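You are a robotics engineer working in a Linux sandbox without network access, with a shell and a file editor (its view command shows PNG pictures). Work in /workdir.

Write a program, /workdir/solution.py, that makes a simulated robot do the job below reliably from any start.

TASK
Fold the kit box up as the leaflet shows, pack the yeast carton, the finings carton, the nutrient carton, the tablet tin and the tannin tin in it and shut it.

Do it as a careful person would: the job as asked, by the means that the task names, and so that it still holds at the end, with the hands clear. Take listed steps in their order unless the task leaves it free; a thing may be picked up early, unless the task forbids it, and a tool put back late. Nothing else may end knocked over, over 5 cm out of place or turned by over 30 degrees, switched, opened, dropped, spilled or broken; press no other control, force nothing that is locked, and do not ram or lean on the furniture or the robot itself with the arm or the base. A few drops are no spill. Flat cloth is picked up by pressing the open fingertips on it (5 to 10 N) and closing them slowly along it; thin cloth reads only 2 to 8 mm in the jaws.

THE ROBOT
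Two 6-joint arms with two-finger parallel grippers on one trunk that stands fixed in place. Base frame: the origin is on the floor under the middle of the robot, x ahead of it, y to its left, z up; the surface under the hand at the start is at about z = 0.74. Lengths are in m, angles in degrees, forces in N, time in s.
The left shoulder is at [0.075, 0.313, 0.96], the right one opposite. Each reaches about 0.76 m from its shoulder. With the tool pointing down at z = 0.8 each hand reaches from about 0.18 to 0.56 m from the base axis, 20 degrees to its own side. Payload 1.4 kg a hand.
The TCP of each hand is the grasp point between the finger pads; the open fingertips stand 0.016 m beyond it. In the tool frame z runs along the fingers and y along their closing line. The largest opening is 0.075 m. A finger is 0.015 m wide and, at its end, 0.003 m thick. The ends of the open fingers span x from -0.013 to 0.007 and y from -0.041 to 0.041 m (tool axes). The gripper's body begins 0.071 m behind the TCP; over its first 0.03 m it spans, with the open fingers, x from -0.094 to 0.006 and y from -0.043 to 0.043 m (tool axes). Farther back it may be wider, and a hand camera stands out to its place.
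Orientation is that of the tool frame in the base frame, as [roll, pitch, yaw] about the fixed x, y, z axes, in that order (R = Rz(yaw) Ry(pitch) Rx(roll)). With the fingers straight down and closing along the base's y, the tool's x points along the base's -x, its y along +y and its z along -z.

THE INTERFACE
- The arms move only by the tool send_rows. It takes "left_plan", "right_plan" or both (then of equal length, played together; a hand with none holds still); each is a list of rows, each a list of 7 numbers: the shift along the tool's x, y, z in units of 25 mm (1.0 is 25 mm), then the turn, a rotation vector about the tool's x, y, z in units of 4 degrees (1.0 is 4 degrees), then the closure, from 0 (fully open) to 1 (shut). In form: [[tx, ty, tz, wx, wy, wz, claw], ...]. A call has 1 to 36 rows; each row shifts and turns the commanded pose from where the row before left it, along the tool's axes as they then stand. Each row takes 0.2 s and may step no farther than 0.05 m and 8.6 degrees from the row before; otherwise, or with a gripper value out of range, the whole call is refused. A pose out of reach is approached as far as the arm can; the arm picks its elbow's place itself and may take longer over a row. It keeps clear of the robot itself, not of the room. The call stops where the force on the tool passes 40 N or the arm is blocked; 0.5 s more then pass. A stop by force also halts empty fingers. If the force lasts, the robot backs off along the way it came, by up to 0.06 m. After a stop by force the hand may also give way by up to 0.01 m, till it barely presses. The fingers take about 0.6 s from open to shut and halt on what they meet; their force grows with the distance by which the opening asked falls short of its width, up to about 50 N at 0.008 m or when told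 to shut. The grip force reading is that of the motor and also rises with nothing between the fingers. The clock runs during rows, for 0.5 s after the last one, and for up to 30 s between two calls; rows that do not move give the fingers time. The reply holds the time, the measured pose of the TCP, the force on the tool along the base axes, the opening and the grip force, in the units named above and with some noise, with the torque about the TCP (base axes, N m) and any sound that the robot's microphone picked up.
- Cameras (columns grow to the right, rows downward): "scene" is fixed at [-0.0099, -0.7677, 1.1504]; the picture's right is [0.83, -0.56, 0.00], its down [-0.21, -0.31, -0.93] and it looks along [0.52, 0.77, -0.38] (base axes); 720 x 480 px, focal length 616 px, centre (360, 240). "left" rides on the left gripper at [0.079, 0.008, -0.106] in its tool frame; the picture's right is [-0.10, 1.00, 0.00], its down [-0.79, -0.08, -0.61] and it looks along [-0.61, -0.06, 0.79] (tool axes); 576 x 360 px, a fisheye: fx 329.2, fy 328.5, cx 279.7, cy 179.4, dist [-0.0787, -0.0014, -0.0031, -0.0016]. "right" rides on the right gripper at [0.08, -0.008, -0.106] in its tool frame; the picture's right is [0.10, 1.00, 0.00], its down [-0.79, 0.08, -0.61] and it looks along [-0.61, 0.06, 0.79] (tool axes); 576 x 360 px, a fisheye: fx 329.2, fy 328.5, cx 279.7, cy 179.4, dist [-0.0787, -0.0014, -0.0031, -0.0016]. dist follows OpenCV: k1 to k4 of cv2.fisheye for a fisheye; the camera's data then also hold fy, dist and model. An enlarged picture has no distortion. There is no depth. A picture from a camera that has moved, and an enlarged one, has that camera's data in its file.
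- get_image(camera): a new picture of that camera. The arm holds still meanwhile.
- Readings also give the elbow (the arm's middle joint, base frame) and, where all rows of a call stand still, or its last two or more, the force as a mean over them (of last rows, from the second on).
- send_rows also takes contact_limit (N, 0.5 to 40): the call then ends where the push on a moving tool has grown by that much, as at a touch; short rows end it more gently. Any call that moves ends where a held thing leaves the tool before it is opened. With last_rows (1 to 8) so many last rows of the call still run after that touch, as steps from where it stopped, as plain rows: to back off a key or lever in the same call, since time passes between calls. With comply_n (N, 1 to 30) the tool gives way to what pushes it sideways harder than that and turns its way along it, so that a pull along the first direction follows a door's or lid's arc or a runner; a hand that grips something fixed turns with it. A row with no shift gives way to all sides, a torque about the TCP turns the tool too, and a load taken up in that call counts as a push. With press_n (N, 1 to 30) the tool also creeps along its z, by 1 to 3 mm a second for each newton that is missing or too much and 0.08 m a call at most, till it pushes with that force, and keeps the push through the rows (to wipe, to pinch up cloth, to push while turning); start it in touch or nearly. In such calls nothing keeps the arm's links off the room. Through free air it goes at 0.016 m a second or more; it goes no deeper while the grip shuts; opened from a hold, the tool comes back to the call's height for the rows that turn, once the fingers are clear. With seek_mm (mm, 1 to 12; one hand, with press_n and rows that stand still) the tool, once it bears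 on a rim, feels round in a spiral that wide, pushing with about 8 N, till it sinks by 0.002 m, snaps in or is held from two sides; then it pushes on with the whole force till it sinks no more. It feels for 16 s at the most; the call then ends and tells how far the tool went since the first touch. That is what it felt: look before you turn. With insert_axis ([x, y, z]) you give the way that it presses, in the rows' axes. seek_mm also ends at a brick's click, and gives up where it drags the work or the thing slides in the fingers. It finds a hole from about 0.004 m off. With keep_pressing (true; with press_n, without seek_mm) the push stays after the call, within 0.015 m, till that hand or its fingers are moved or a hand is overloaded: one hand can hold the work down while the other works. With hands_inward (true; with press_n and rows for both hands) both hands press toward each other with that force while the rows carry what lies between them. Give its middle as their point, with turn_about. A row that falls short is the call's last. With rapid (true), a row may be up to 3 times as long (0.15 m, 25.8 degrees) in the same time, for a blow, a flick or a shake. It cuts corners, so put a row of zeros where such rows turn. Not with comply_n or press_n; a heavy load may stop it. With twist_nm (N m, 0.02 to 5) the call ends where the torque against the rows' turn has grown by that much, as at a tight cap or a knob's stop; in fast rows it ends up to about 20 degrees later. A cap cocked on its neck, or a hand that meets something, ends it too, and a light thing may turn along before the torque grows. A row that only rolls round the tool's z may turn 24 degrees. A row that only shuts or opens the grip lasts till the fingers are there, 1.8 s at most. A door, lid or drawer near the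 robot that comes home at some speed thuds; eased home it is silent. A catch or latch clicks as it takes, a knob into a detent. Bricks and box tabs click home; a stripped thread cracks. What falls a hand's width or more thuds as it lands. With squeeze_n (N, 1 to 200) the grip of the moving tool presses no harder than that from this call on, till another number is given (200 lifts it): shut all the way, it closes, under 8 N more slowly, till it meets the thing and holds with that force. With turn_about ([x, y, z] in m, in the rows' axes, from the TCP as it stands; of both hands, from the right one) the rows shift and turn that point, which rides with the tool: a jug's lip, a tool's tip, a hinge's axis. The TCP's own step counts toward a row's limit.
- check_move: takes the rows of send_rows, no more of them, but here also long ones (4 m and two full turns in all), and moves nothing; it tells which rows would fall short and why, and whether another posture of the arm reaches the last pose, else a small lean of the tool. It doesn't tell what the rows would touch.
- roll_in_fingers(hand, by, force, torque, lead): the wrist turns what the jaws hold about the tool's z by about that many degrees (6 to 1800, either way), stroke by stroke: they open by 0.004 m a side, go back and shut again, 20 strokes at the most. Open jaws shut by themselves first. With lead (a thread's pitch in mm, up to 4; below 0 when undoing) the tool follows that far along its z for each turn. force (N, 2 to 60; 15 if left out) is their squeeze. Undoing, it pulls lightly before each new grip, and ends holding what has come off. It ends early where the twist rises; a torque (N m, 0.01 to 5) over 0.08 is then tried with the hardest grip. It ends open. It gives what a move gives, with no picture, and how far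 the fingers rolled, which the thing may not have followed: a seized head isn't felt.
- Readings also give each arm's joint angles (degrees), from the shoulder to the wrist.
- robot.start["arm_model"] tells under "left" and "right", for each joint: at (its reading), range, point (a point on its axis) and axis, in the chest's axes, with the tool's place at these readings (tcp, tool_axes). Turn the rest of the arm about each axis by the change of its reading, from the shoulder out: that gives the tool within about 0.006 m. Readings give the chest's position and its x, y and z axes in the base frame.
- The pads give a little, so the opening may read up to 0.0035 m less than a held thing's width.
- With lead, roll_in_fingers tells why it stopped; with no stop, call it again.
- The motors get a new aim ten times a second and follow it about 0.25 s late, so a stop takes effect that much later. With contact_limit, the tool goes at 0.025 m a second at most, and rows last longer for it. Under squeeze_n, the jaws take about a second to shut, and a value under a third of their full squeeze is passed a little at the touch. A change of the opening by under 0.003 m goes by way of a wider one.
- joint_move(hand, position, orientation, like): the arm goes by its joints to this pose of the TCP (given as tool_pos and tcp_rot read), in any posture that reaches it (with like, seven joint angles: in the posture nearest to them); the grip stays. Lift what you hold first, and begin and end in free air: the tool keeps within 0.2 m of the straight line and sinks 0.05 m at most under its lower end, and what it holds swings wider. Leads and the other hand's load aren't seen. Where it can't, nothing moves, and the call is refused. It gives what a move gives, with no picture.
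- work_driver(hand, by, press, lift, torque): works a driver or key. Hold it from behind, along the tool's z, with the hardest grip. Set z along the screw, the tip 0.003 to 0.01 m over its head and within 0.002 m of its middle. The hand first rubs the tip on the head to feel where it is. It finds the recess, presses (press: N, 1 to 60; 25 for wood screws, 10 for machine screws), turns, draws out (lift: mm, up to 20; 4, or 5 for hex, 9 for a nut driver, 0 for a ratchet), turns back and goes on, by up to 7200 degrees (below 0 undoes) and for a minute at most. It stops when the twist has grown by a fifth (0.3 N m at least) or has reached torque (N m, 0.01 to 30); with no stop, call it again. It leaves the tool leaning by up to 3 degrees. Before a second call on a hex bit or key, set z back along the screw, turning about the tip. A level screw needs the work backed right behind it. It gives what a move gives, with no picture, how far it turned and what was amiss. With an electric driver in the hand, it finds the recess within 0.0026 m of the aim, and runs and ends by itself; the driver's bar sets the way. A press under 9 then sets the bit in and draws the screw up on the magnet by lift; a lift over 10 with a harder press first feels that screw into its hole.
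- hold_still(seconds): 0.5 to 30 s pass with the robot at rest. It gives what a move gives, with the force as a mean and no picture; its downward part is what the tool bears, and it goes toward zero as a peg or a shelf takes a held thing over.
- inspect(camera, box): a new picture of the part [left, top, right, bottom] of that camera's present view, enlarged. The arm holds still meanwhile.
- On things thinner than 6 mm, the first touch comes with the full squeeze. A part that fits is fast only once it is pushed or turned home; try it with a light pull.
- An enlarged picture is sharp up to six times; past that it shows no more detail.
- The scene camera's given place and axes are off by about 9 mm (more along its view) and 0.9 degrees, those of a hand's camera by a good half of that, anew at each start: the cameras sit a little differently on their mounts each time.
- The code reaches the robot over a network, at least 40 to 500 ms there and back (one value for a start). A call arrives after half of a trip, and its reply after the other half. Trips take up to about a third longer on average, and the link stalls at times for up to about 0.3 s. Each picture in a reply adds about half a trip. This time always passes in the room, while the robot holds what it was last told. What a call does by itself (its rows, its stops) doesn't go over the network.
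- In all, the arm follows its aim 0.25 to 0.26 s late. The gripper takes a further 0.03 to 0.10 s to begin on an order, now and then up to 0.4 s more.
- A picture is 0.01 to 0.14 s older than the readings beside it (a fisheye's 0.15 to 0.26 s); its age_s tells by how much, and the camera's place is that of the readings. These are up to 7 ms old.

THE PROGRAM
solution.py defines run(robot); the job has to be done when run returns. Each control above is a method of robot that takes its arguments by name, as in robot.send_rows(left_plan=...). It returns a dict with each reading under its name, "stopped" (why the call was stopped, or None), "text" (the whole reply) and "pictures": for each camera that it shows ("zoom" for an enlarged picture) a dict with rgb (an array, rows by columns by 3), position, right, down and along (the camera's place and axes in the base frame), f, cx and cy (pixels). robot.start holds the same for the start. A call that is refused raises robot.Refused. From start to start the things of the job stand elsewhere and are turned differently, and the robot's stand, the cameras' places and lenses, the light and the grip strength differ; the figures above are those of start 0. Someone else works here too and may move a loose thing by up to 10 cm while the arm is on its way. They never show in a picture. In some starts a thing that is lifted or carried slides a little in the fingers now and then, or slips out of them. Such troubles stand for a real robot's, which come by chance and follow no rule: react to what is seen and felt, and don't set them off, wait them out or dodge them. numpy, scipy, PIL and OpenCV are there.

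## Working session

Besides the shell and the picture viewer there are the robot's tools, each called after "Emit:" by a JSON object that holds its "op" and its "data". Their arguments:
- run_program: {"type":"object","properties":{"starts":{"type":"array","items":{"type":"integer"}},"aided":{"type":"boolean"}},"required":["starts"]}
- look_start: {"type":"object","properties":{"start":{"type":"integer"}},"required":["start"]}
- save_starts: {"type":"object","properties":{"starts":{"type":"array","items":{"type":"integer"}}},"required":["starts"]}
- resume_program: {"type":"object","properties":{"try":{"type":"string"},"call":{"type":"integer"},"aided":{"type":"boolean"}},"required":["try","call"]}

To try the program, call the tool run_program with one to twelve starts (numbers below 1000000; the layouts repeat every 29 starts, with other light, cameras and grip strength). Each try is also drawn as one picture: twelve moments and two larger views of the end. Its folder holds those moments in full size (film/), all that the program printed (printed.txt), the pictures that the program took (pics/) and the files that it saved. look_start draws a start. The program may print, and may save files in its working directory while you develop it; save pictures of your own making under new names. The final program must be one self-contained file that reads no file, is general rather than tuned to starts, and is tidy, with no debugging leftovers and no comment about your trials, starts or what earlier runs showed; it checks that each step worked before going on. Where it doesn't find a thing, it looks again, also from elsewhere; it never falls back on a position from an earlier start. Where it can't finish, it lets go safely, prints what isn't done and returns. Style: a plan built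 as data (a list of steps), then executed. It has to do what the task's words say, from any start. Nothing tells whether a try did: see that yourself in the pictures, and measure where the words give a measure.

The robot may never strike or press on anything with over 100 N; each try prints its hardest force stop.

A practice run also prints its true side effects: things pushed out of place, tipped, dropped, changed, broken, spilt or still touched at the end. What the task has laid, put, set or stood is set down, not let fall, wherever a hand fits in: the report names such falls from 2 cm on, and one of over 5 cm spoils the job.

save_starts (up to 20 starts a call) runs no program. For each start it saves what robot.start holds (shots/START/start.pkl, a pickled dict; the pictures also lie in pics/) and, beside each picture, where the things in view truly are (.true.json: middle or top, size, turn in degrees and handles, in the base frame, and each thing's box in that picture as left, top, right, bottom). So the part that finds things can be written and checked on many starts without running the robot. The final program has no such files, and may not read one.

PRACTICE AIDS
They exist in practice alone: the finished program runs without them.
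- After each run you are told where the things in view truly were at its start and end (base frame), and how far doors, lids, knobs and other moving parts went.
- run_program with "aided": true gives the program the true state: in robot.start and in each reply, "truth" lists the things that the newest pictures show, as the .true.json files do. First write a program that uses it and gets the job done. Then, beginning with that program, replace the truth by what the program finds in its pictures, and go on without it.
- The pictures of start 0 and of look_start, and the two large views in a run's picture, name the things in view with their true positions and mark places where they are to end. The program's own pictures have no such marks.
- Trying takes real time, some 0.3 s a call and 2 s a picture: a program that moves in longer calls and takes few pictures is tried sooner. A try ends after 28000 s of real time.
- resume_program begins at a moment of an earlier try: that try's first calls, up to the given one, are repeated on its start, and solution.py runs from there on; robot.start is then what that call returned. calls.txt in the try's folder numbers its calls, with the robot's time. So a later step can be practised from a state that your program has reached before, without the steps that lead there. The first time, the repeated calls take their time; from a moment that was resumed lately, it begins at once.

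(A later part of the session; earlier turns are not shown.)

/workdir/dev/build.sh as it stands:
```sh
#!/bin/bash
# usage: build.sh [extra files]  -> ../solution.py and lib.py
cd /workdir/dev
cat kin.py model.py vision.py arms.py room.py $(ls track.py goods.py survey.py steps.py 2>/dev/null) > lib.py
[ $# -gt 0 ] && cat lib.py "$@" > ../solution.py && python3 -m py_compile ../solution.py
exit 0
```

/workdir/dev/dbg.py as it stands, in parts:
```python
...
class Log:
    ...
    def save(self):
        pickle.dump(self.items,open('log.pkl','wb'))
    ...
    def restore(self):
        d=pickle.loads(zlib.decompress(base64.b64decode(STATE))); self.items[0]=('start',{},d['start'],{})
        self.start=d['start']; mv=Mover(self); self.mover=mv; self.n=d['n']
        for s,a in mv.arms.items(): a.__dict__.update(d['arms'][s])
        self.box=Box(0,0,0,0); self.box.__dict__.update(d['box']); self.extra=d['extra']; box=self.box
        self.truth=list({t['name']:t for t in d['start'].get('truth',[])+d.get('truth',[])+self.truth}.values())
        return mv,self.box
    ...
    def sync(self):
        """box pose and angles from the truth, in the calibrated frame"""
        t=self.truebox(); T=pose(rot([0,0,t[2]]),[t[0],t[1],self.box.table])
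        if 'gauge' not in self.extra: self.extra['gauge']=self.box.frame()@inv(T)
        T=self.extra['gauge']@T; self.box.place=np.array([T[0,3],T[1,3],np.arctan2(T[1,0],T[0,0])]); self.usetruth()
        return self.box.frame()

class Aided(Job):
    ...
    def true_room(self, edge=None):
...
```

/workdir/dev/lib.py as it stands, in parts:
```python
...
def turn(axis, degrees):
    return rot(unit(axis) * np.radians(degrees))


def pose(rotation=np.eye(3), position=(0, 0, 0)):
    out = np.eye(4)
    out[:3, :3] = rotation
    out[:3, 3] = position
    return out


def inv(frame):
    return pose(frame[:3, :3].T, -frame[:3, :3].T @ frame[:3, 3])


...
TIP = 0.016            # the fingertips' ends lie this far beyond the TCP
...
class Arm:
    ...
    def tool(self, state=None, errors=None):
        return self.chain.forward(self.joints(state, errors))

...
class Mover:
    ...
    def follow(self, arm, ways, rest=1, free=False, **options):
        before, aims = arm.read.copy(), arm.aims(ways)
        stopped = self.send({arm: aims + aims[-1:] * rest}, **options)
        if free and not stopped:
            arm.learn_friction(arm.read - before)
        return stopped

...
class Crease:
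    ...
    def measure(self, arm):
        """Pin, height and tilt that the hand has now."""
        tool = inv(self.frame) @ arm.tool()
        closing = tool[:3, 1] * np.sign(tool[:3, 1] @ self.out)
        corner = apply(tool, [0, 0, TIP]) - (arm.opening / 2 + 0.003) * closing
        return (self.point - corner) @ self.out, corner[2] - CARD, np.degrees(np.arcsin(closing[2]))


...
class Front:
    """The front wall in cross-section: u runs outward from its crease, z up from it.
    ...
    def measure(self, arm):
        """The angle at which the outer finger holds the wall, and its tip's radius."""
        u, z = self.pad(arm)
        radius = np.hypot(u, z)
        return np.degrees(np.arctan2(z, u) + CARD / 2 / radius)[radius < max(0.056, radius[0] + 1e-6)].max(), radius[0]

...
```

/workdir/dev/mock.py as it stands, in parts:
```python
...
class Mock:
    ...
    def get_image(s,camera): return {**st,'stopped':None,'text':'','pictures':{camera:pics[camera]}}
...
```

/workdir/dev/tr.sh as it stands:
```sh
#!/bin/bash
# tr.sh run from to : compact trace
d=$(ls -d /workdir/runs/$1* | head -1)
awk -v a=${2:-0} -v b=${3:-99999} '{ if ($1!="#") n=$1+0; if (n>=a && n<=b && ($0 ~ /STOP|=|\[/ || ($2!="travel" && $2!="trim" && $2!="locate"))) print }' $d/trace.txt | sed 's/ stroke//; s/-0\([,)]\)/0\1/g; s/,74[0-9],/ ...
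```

```bash
cd /workdir/dev; cat > exp27.py <<'E'
def run(robot):
    robot=Log(robot); mv,box=robot.restore(); job=Aided(robot,mv,box); job.true_room(.19); robot.sync()
    w=job.left; front=Front(box,-0.003,1)
    def way(h,o,press,pitch=0,ask=0.0,out=0,lean=0):
        y=front.way((0.0015,h),lean,o,(out,-press),ask=ask); t=pose(position=(0,0,TIP))
        y.tool=y.tool@t@pose(turn([0,1,0],-pitch))@inv(t); return y
    def wiggle(press,n=2):
        for _ in range(n):
            h=front.measure(w)[1]
            mv.follow(w,[way(h,w.opening,press,p) for p in (3,7,7,3,-3,-7,-7,-3,0)],rest=1,squeeze_n=200)
            if mv.heard: print(mv.heard); return True
    h=front.measure(w)[1]
    mv.follow(w,[way(h,w.opening,-4)],rest=3,squeeze_n=200)
    if not wiggle(-4):
        if w.opening>0.011:
            h=front.measure(w)[1]; o=w.opening+0.005
            mv.follow(w,[way(h,o,0,ask=o)],rest=3)
            mv.follow(w,[way(0.006,o,3,ask=o)],rest=3)
            mv.follow(w,[way(0.006,0.012,0)],rest=6)
        mv.heard or wiggle(-6) or wiggle(15)
    robot.get_image(camera='right')
    h=front.measure(w)[1]
    mv.follow(w,[way(h,w.opening,0)],rest=2)
    mv.follow(w,[front.way((0.010,h),0,0.03)],rest=4)
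    robot.get_image(camera='right')
    robot.save()
E
./build.sh; python3 mkck.py 056 442; ./build.sh dbg.py state.py exp27.py; python3 mock.py runs/056_start12 442 2>&1 | tail -3
```

```text
send_rows 442 {'left': 0.0171, 'right': 0.0}
mock calls 9
```

Emit:
{"op": "resume_program", "data": {"try": "056_start12", "call": 442, "aided": true}}

```text
start 12: the program ran to its end; ended at 1000 s after 11 calls; force stops 0; side effects: kit box is still touched; kit box front is still touched; kit box inner is still touched; picture: runs/057_start12/film.png
truly, at the start (base frame, m): kit box middle [0.392, -0.08, 0.741], turned 173.0 degrees; yeast carton middle [0.502, 0.306, 0.754], turned -12.0 degrees; kit box inside top [0.392, -0.082, 0.743], turned 173.0 degrees; finings carton middle [0.528, 0.227, 0.755], turned -12.0 degrees; nutrient carton middle [0.472, 0.165, 0.755], turned -12.0 degrees; tablet tin middle [0.594, 0.287, 0.755], turned -12.0 degrees; tannin tin middle [0.564, 0.146, 0.755], turned -12.0 degrees; kit box right side middle [0.267, -0.064, 0.741], turned to 0.0 degrees (shut 90.0, open 0.0); kit box right front ear middle [0.281, 0.042, 0.741], turned to -0.0 degrees (shut 90.0, open 0.0); kit box right back ear middle [0.254, -0.169, 0.741], turned to 0.0 degrees (shut 90.0, open 0.0); kit box front wall middle [0.406, 0.025, 0.741], turned to -0.0 degrees (shut 90.0, open 0.0); kit box wall top middle [0.409, 0.053, 0.741], turned to -0.0 degrees (shut 90.0, open 0.0); kit box inner wall middle [0.413, 0.08, 0.741], turned to -0.0 degrees (shut 90.0, open 0.0); kit box back wall middle [0.379, -0.186, 0.741], turned to -0.0 degrees (shut 90.0, open 0.0); kit box right lid wing middle [0.251, -0.274, 0.741], turned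 to 0.0 degrees (shut 90.0, open 0.0); kit box left side middle [0.518, -0.096, 0.741], turned to 0.0 degrees (shut 90.0, open 0.0)
truly, at the end (base frame, m): kit box middle [0.381, -0.151, 0.741], turned -171.0 degrees; yeast carton middle [0.502, 0.306, 0.754], turned -12.0 degrees; kit box inside top [0.382, -0.152, 0.743], turned -171.0 degrees; finings carton middle [0.528, 0.227, 0.755], turned -12.0 degrees; nutrient carton middle [0.472, 0.165, 0.755], turned -12.0 degrees; tablet tin middle [0.594, 0.287, 0.755], turned -12.0 degrees; tannin tin middle [0.564, 0.146, 0.755], turned -12.0 degrees; kit box inner wall middle [0.372, -0.088, 0.773], turned to 78.5 degrees (shut 90.0, open 0.0); kit box wall top middle [0.369, -0.071, 0.792], turned to 68.7 degrees (shut 90.0, open 0.0); kit box front wall middle [0.369, -0.069, 0.766], turned to 87.6 degrees (shut 90.0, open 0.0); kit box left front ear middle [0.442, -0.062, 0.767], turned to 89.4 degrees (shut 90.0, open 0.0); kit box right front ear middle [0.297, -0.084, 0.767], turned to 89.4 degrees (shut 90.0, open 0.0); kit box back wall middle [0.397, -0.256, 0.741], turned to 0.1 degrees (shut 90.0, open 0.0); kit box right back ear middle [0.319, -0.25, 0.767], turned to 68.6 degrees (shut 90.0, open 0.0); kit box right side middle [0.28, -0.166, 0.766], turned to 87.4 degrees (shut 90.0, open 0.0); kit box left back ear middle [0.47, -0.224, 0.767], turned to 73.8 degrees (shut 90.0, open 0.0)
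truly, parts that move: kit box right side turns from 90 (shut) to 0 (open) degrees: 0 at the start, 0 to 91.7 on the way, 87.4 at the end; kit box right front ear turns from 90 (shut) to 0 (open) degrees: -0 at the start, -0 to 106.3 on the way, 89.4 at the end; kit box right back ear turns from 90 (shut) to 0 (open) degrees: 0 at the start, 0 to 68.6 on the way, 68.6 at the end; kit box front wall turns from 90 (shut) to 0 (open) degrees: -0 at the start, -0 to 90.2 on the way, 87.6 at the end; kit box wall top turns from 90 (shut) to 0 (open) degrees: -0 at the start, -0 to 97.2 on the way, 68.7 at the end; kit box inner wall turns from 90 (shut) to 0 (open) degrees: -0 at the start, -0 to 113.1 on the way, 78.5 at the end; kit box back wall turns from 90 (shut) to 0 (open) degrees: -0 at the start, -0.1 to 0.2 on the way, 0.1 at the end; kit box right lid wing turns from 90 (shut) to 0 (open) degrees: 0 at the start, 0 to 0.1 on the way, 0.1 at the end
```

```bash
cd /workdir/dev; ./tr.sh 057 0 9999 170
```

```text
443 run L(-3,-75,18) m(0,0,0) z(0,0) F(2,-4,-1) o8.7 g28 box=381,-158,-172,0 side+=88 fe+=90 be+=69 front=90 top=69 inner=111 side-=76 be-=74 fe-=90
444 wiggle L(-3,-76,17) m(2,1,0) z(2,1) F(-5,4,-2) o8.6 g59 box=380,-156,-171,0
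445 wiggle L(-2,-75,18) m(2,0,1) z(2,1) F(-6,7,-3) o8.4 g59 box=381,-154,-171,0
446 wiggle L(-2,-76,18) m(2,-3,0) z(2,0) F(-6,5,-4) o8.4 g59 box=381,-152,-171,0 top=68 inner=112
447 wiggle L(-2,-75,19) m(1,-4,0) z(2,0) F(-7,6,-4) o8.3 g59
448 wiggle L(-3,-75,19) m(0,-3,0) z(2,0) F(-5,5,15) o8.3 g59
449 wiggle L(-3,-74,18) m(0,-3,-1) z(2,0) F(-5,4,15) o8.3 g59
450 run get_image
451 run L(-3,-75,17) m(0,-3,-1) z(2,0) F(-2,2,2) o8.3 g59
452 run L(-4,-66,21) m(-1,4,3) z(0,1) F(3,-4,0) o30.0 g0 front=88 inner=78
453 run get_image
```

```bash
cd /workdir/dev; cat > exp27.py <<'E'
def run(robot):
    robot=Log(robot); mv,box=robot.restore(); job=Aided(robot,mv,box); job.true_room(.19); robot.sync()
    w=job.left; front=Front(box,-0.003,1)
    def way(press,ask):
        return front.way((0.0015,front.measure(w)[1]),0,0.009,(0,-press),ask=ask)
    for press,ask in ((0,0.0035),(0,0.0068),(10,0.0068),(20,0.0068),(4,0.0068),(4,0.010),(12,0.010)):
        mv.follow(w,[way(press,ask)],rest=5,squeeze_n=200)
        if mv.heard: print(robot.last['text']); break
    robot.get_image(camera='right')
    mv.follow(w,[way(0,w.asked)],rest=2)
    mv.follow(w,[front.way((0.010,front.measure(w)[1]),0,0.03)],rest=4)
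    robot.get_image(camera='right')
    robot.save()
E
./build.sh dbg.py state.py exp27.py; sed -i 's/def way(press,ask):/mv.follow(w,[front.way((0.0015,front.measure(w)[1]),0,w.opening,(0,4),ask=0.0)],rest=3,squeeze_n=200)\n    def way(press,ask):/' exp27.py; ./build.sh dbg.py state.py exp27.py; python3 mock.py runs/056_start12 442 2>&1 | tail -3
```

```text
mock calls 10
```

Emit:
{"op": "resume_program", "data": {"try": "056_start12", "call": 442, "aided": true}}

```text
start 12: the program ran to its end; ended at 997 s after 12 calls; force stops 0; side effects: kit box is still touched; picture: runs/058_start12/film.png
truly, at the start (base frame, m): kit box middle [0.392, -0.08, 0.741], turned 173.0 degrees; yeast carton middle [0.502, 0.306, 0.754], turned -12.0 degrees; kit box inside top [0.392, -0.082, 0.743], turned 173.0 degrees; finings carton middle [0.528, 0.227, 0.755], turned -12.0 degrees; nutrient carton middle [0.472, 0.165, 0.755], turned -12.0 degrees; tablet tin middle [0.594, 0.287, 0.755], turned -12.0 degrees; tannin tin middle [0.564, 0.146, 0.755], turned -12.0 degrees; kit box right side middle [0.267, -0.064, 0.741], turned to 0.0 degrees (shut 90.0, open 0.0); kit box right front ear middle [0.281, 0.042, 0.741], turned to -0.0 degrees (shut 90.0, open 0.0); kit box right back ear middle [0.254, -0.169, 0.741], turned to 0.0 degrees (shut 90.0, open 0.0); kit box front wall middle [0.406, 0.025, 0.741], turned to -0.0 degrees (shut 90.0, open 0.0); kit box wall top middle [0.409, 0.053, 0.741], turned to -0.0 degrees (shut 90.0, open 0.0); kit box inner wall middle [0.413, 0.08, 0.741], turned to -0.0 degrees (shut 90.0, open 0.0); kit box back wall middle [0.379, -0.186, 0.741], turned to -0.0 degrees (shut 90.0, open 0.0); kit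 box right lid wing middle [0.251, -0.274, 0.741], turned to 0.0 degrees (shut 90.0, open 0.0); kit box left side middle [0.518, -0.096, 0.741], turned to 0.0 degrees (shut 90.0, open 0.0)
truly, at the end (base frame, m): kit box middle [0.381, -0.157, 0.741], turned -172.0 degrees; yeast carton middle [0.502, 0.306, 0.754], turned -12.0 degrees; kit box inside top [0.381, -0.159, 0.743], turned -172.0 degrees; finings carton middle [0.528, 0.227, 0.755], turned -12.0 degrees; nutrient carton middle [0.472, 0.165, 0.755], turned -12.0 degrees; tablet tin middle [0.594, 0.287, 0.755], turned -12.0 degrees; tannin tin middle [0.564, 0.146, 0.755], turned -12.0 degrees; kit box inner wall middle [0.371, -0.084, 0.769], turned to 106.7 degrees (shut 90.0, open 0.0); kit box front wall middle [0.37, -0.077, 0.766], turned to 89.6 degrees (shut 90.0, open 0.0); kit box wall top middle [0.37, -0.08, 0.792], turned to 70.0 degrees (shut 90.0, open 0.0); kit box back wall middle [0.395, -0.263, 0.742], turned to 0.2 degrees (shut 90.0, open 0.0); kit box right front ear middle [0.298, -0.09, 0.767], turned to 89.6 degrees (shut 90.0, open 0.0); kit box right back ear middle [0.317, -0.255, 0.767], turned to 68.6 degrees (shut 90.0, open 0.0); kit box right side middle [0.28, -0.171, 0.766], turned to 88.3 degrees (shut 90.0, open 0.0); kit box left back ear middle [0.468, -0.232, 0.767], turned to 73.8 degrees (shut 90.0, open 0.0); kit box left side middle [0.482, -0.144, 0.766], turned to 88.3 degrees (shut 90.0, open 0.0)
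truly, parts that move: kit box right side turns from 90 (shut) to 0 (open) degrees: 0 at the start, 0 to 88.8 on the way, 88.3 at the end; kit box right front ear turns from 90 (shut) to 0 (open) degrees: -0 at the start, -0 to 89.6 on the way, 89.6 at the end; kit box right back ear turns from 90 (shut) to 0 (open) degrees: 0 at the start, 0 to 68.6 on the way, 68.6 at the end; kit box front wall turns from 90 (shut) to 0 (open) degrees: -0 at the start, -0 to 90 on the way, 89.6 at the end; kit box wall top turns from 90 (shut) to 0 (open) degrees: -0 at the start, -0 to 84.3 on the way, 70 at the end; kit box inner wall turns from 90 (shut) to 0 (open) degrees: -0 at the start, -0 to 111.2 on the way, 106.7 at the end; kit box back wall turns from 90 (shut) to 0 (open) degrees: -0 at the start, -0 to 0.2 on the way, 0.2 at the end; kit box right lid wing turns from 90 (shut) to 0 (open) degrees: 0 at the start, 0 to 0 on the way, 0 at the end
```

```bash
cd /workdir/dev; ./tr.sh 058 0 9999 170
```

```text
443 run L(-3,-75,18) m(0,0,0) z(0,0) F(2,-4,-1) o8.7 g28 box=381,-158,-172,0 side+=88 fe+=90 be+=69 front=90 top=69 inner=111 side-=88 be-=74 fe-=90
444 run L(-4,-76,17) m(-2,2,-1) z(0,1) F(-3,7,1) o8.6 g42
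445 run L(-4,-76,17) m(-1,3,1) z(0,1) F(-1,5,2) o8.6 g43
446 run L(-4,-76,18) m(-1,3,1) z(0,1) F(-2,6,11) o8.7 g43
447 run L(-4,-75,18) m(-1,3,1) z(-1,1) F(0,4,15) o8.7 g42
448 run L(-4,-77,17) m(-1,1,-1) z(0,1) F(3,1,-1) o8.7 g43
449 run L(-4,-76,17) m(-1,3,0) z(0,1) F(3,-1,1) o10.8 g6 inner=107
450 run L(-5,-75,18) m(-2,4,1) z(0,1) F(3,0,9) o10.8 g6
451 run get_image
452 run L(-4,-76,17) m(-1,3,-1) z(0,1) F(2,0,-1) o10.8 g6
453 run L(-7,-71,19) m(-4,5,3) z(-1,1) F(3,-3,0) o29.9 g0
454 run get_image
```

```bash
cd /workdir; ls dev runs | head -150; wc -l dev/*.py
```

```text
dev:
an1.py
an10.py
an11.py
an12.py
an13.py
an14.py
an15.py
an16.py
an17.py
an18.py
an2.py
an3.py
an4.py
an5.py
an6.py
an7.py
an8.py
an9.py
arms.py
build.sh
cam0.py
ck.sh
data.py
dbg.py
exp1.py
exp10.py
exp11.py
exp12.py
exp13.py
exp14.py
exp15.py
exp16.py
exp17.py
exp18.py
exp19.py
exp2.py
exp20.py
exp21.py
exp22.py
exp23.py
exp24.py
exp25.py
exp26.py
exp27.py
exp3.py
exp4.py
exp5.py
exp6.py
exp7.py
exp8.py
exp9.py
flat0.py
fold0.py
kin.py
lib.py
mkck.py
mock.py
model.py
mont.py
pinch0.py
pinch1.py
room.py
state.py
state_cal12.py
steps.py
steps_v1.py
steps_v2.py
steps_v3.py
steps_v4.py
survey.py
t1.py
t2.py
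t3.py
t4.py
t5.py
t_find.py
tr.sh
vision.py

runs:
002_start0
003_start4
004_start12
004_start8
005_start4
006_start16
007_start5
008_start5
009_start5
010_start5
011_start5
012_start5
013_start5
014_start5
015_start5
016_start5
017_start5
018_start5
019_start5
020_start5
021_start4
021_start5
022_start5
023_start5
024_start4
025_start4
026_start4
027_start12
027_start8
028_start12
029_start12
030_start12
031_start12
032_start12
033_start12
034_start12
035_start12
036_start12
037_start12
038_start12
039_start12
040_start12
041_start12
042_start12
043_start12
044_start12
045_start12
046_start12
047_start12
048_start12
049_start12
050_start12
051_start12
052_start12
053_start12
054_start12
055_start12
056_start12
057_start12
058_start12
    16 dev/an1.py
     9 dev/an10.py
    16 dev/an11.py
    12 dev/an12.py
     9 dev/an13.py
    12 dev/an14.py
    15 dev/an15.py
    20 dev/an16.py
    25 dev/an17.py
    16 dev/an18.py
     8 dev/an2.py
    13 dev/an3.py
    14 dev/an4.py
     9 dev/an5.py
    28 dev/an6.py
     7 dev/an7.py
    19 dev/an8.py
     9 dev/an9.py
   251 dev/arms.py
    19 dev/cam0.py
    37 dev/data.py
   109 dev/dbg.py
    39 dev/exp1.py
    21 dev/exp10.py
    20 dev/exp11.py
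     6 dev/exp12.py
    18 dev/exp13.py
     9 dev/exp14.py
    19 dev/exp15.py
    46 dev/exp16.py
    58 dev/exp17.py
    26 dev/exp18.py
    27 dev/exp19.py
    33 dev/exp2.py
     8 dev/exp20.py
    32 dev/exp21.py
    17 dev/exp22.py
    19 dev/exp23.py
    15 dev/exp24.py
    20 dev/exp25.py
    20 dev/exp26.py
    14 dev/exp27.py
    27 dev/exp3.py
    27 dev/exp4.py
    21 dev/exp5.py
    31 dev/exp6.py
    48 dev/exp7.py
    26 dev/exp8.py
    38 dev/exp9.py
    94 dev/flat0.py
   235 dev/fold0.py
   151 dev/kin.py
  1503 dev/lib.py
    18 dev/mkck.py
    31 dev/mock.py
    79 dev/model.py
    15 dev/mont.py
    19 dev/pinch0.py
    22 dev/pinch1.py
   100 dev/room.py
     1 dev/state.py
     1 dev/state_cal12.py
   583 dev/steps.py
   411 dev/steps_v1.py
   544 dev/steps_v2.py
   558 dev/steps_v3.py
   617 dev/steps_v4.py
   128 dev/survey.py
    14 dev/t1.py
    15 dev/t2.py
    16 dev/t3.py
     9 dev/t4.py
    23 dev/t5.py
    13 dev/t_find.py
   211 dev/vision.py
  6769 total
```

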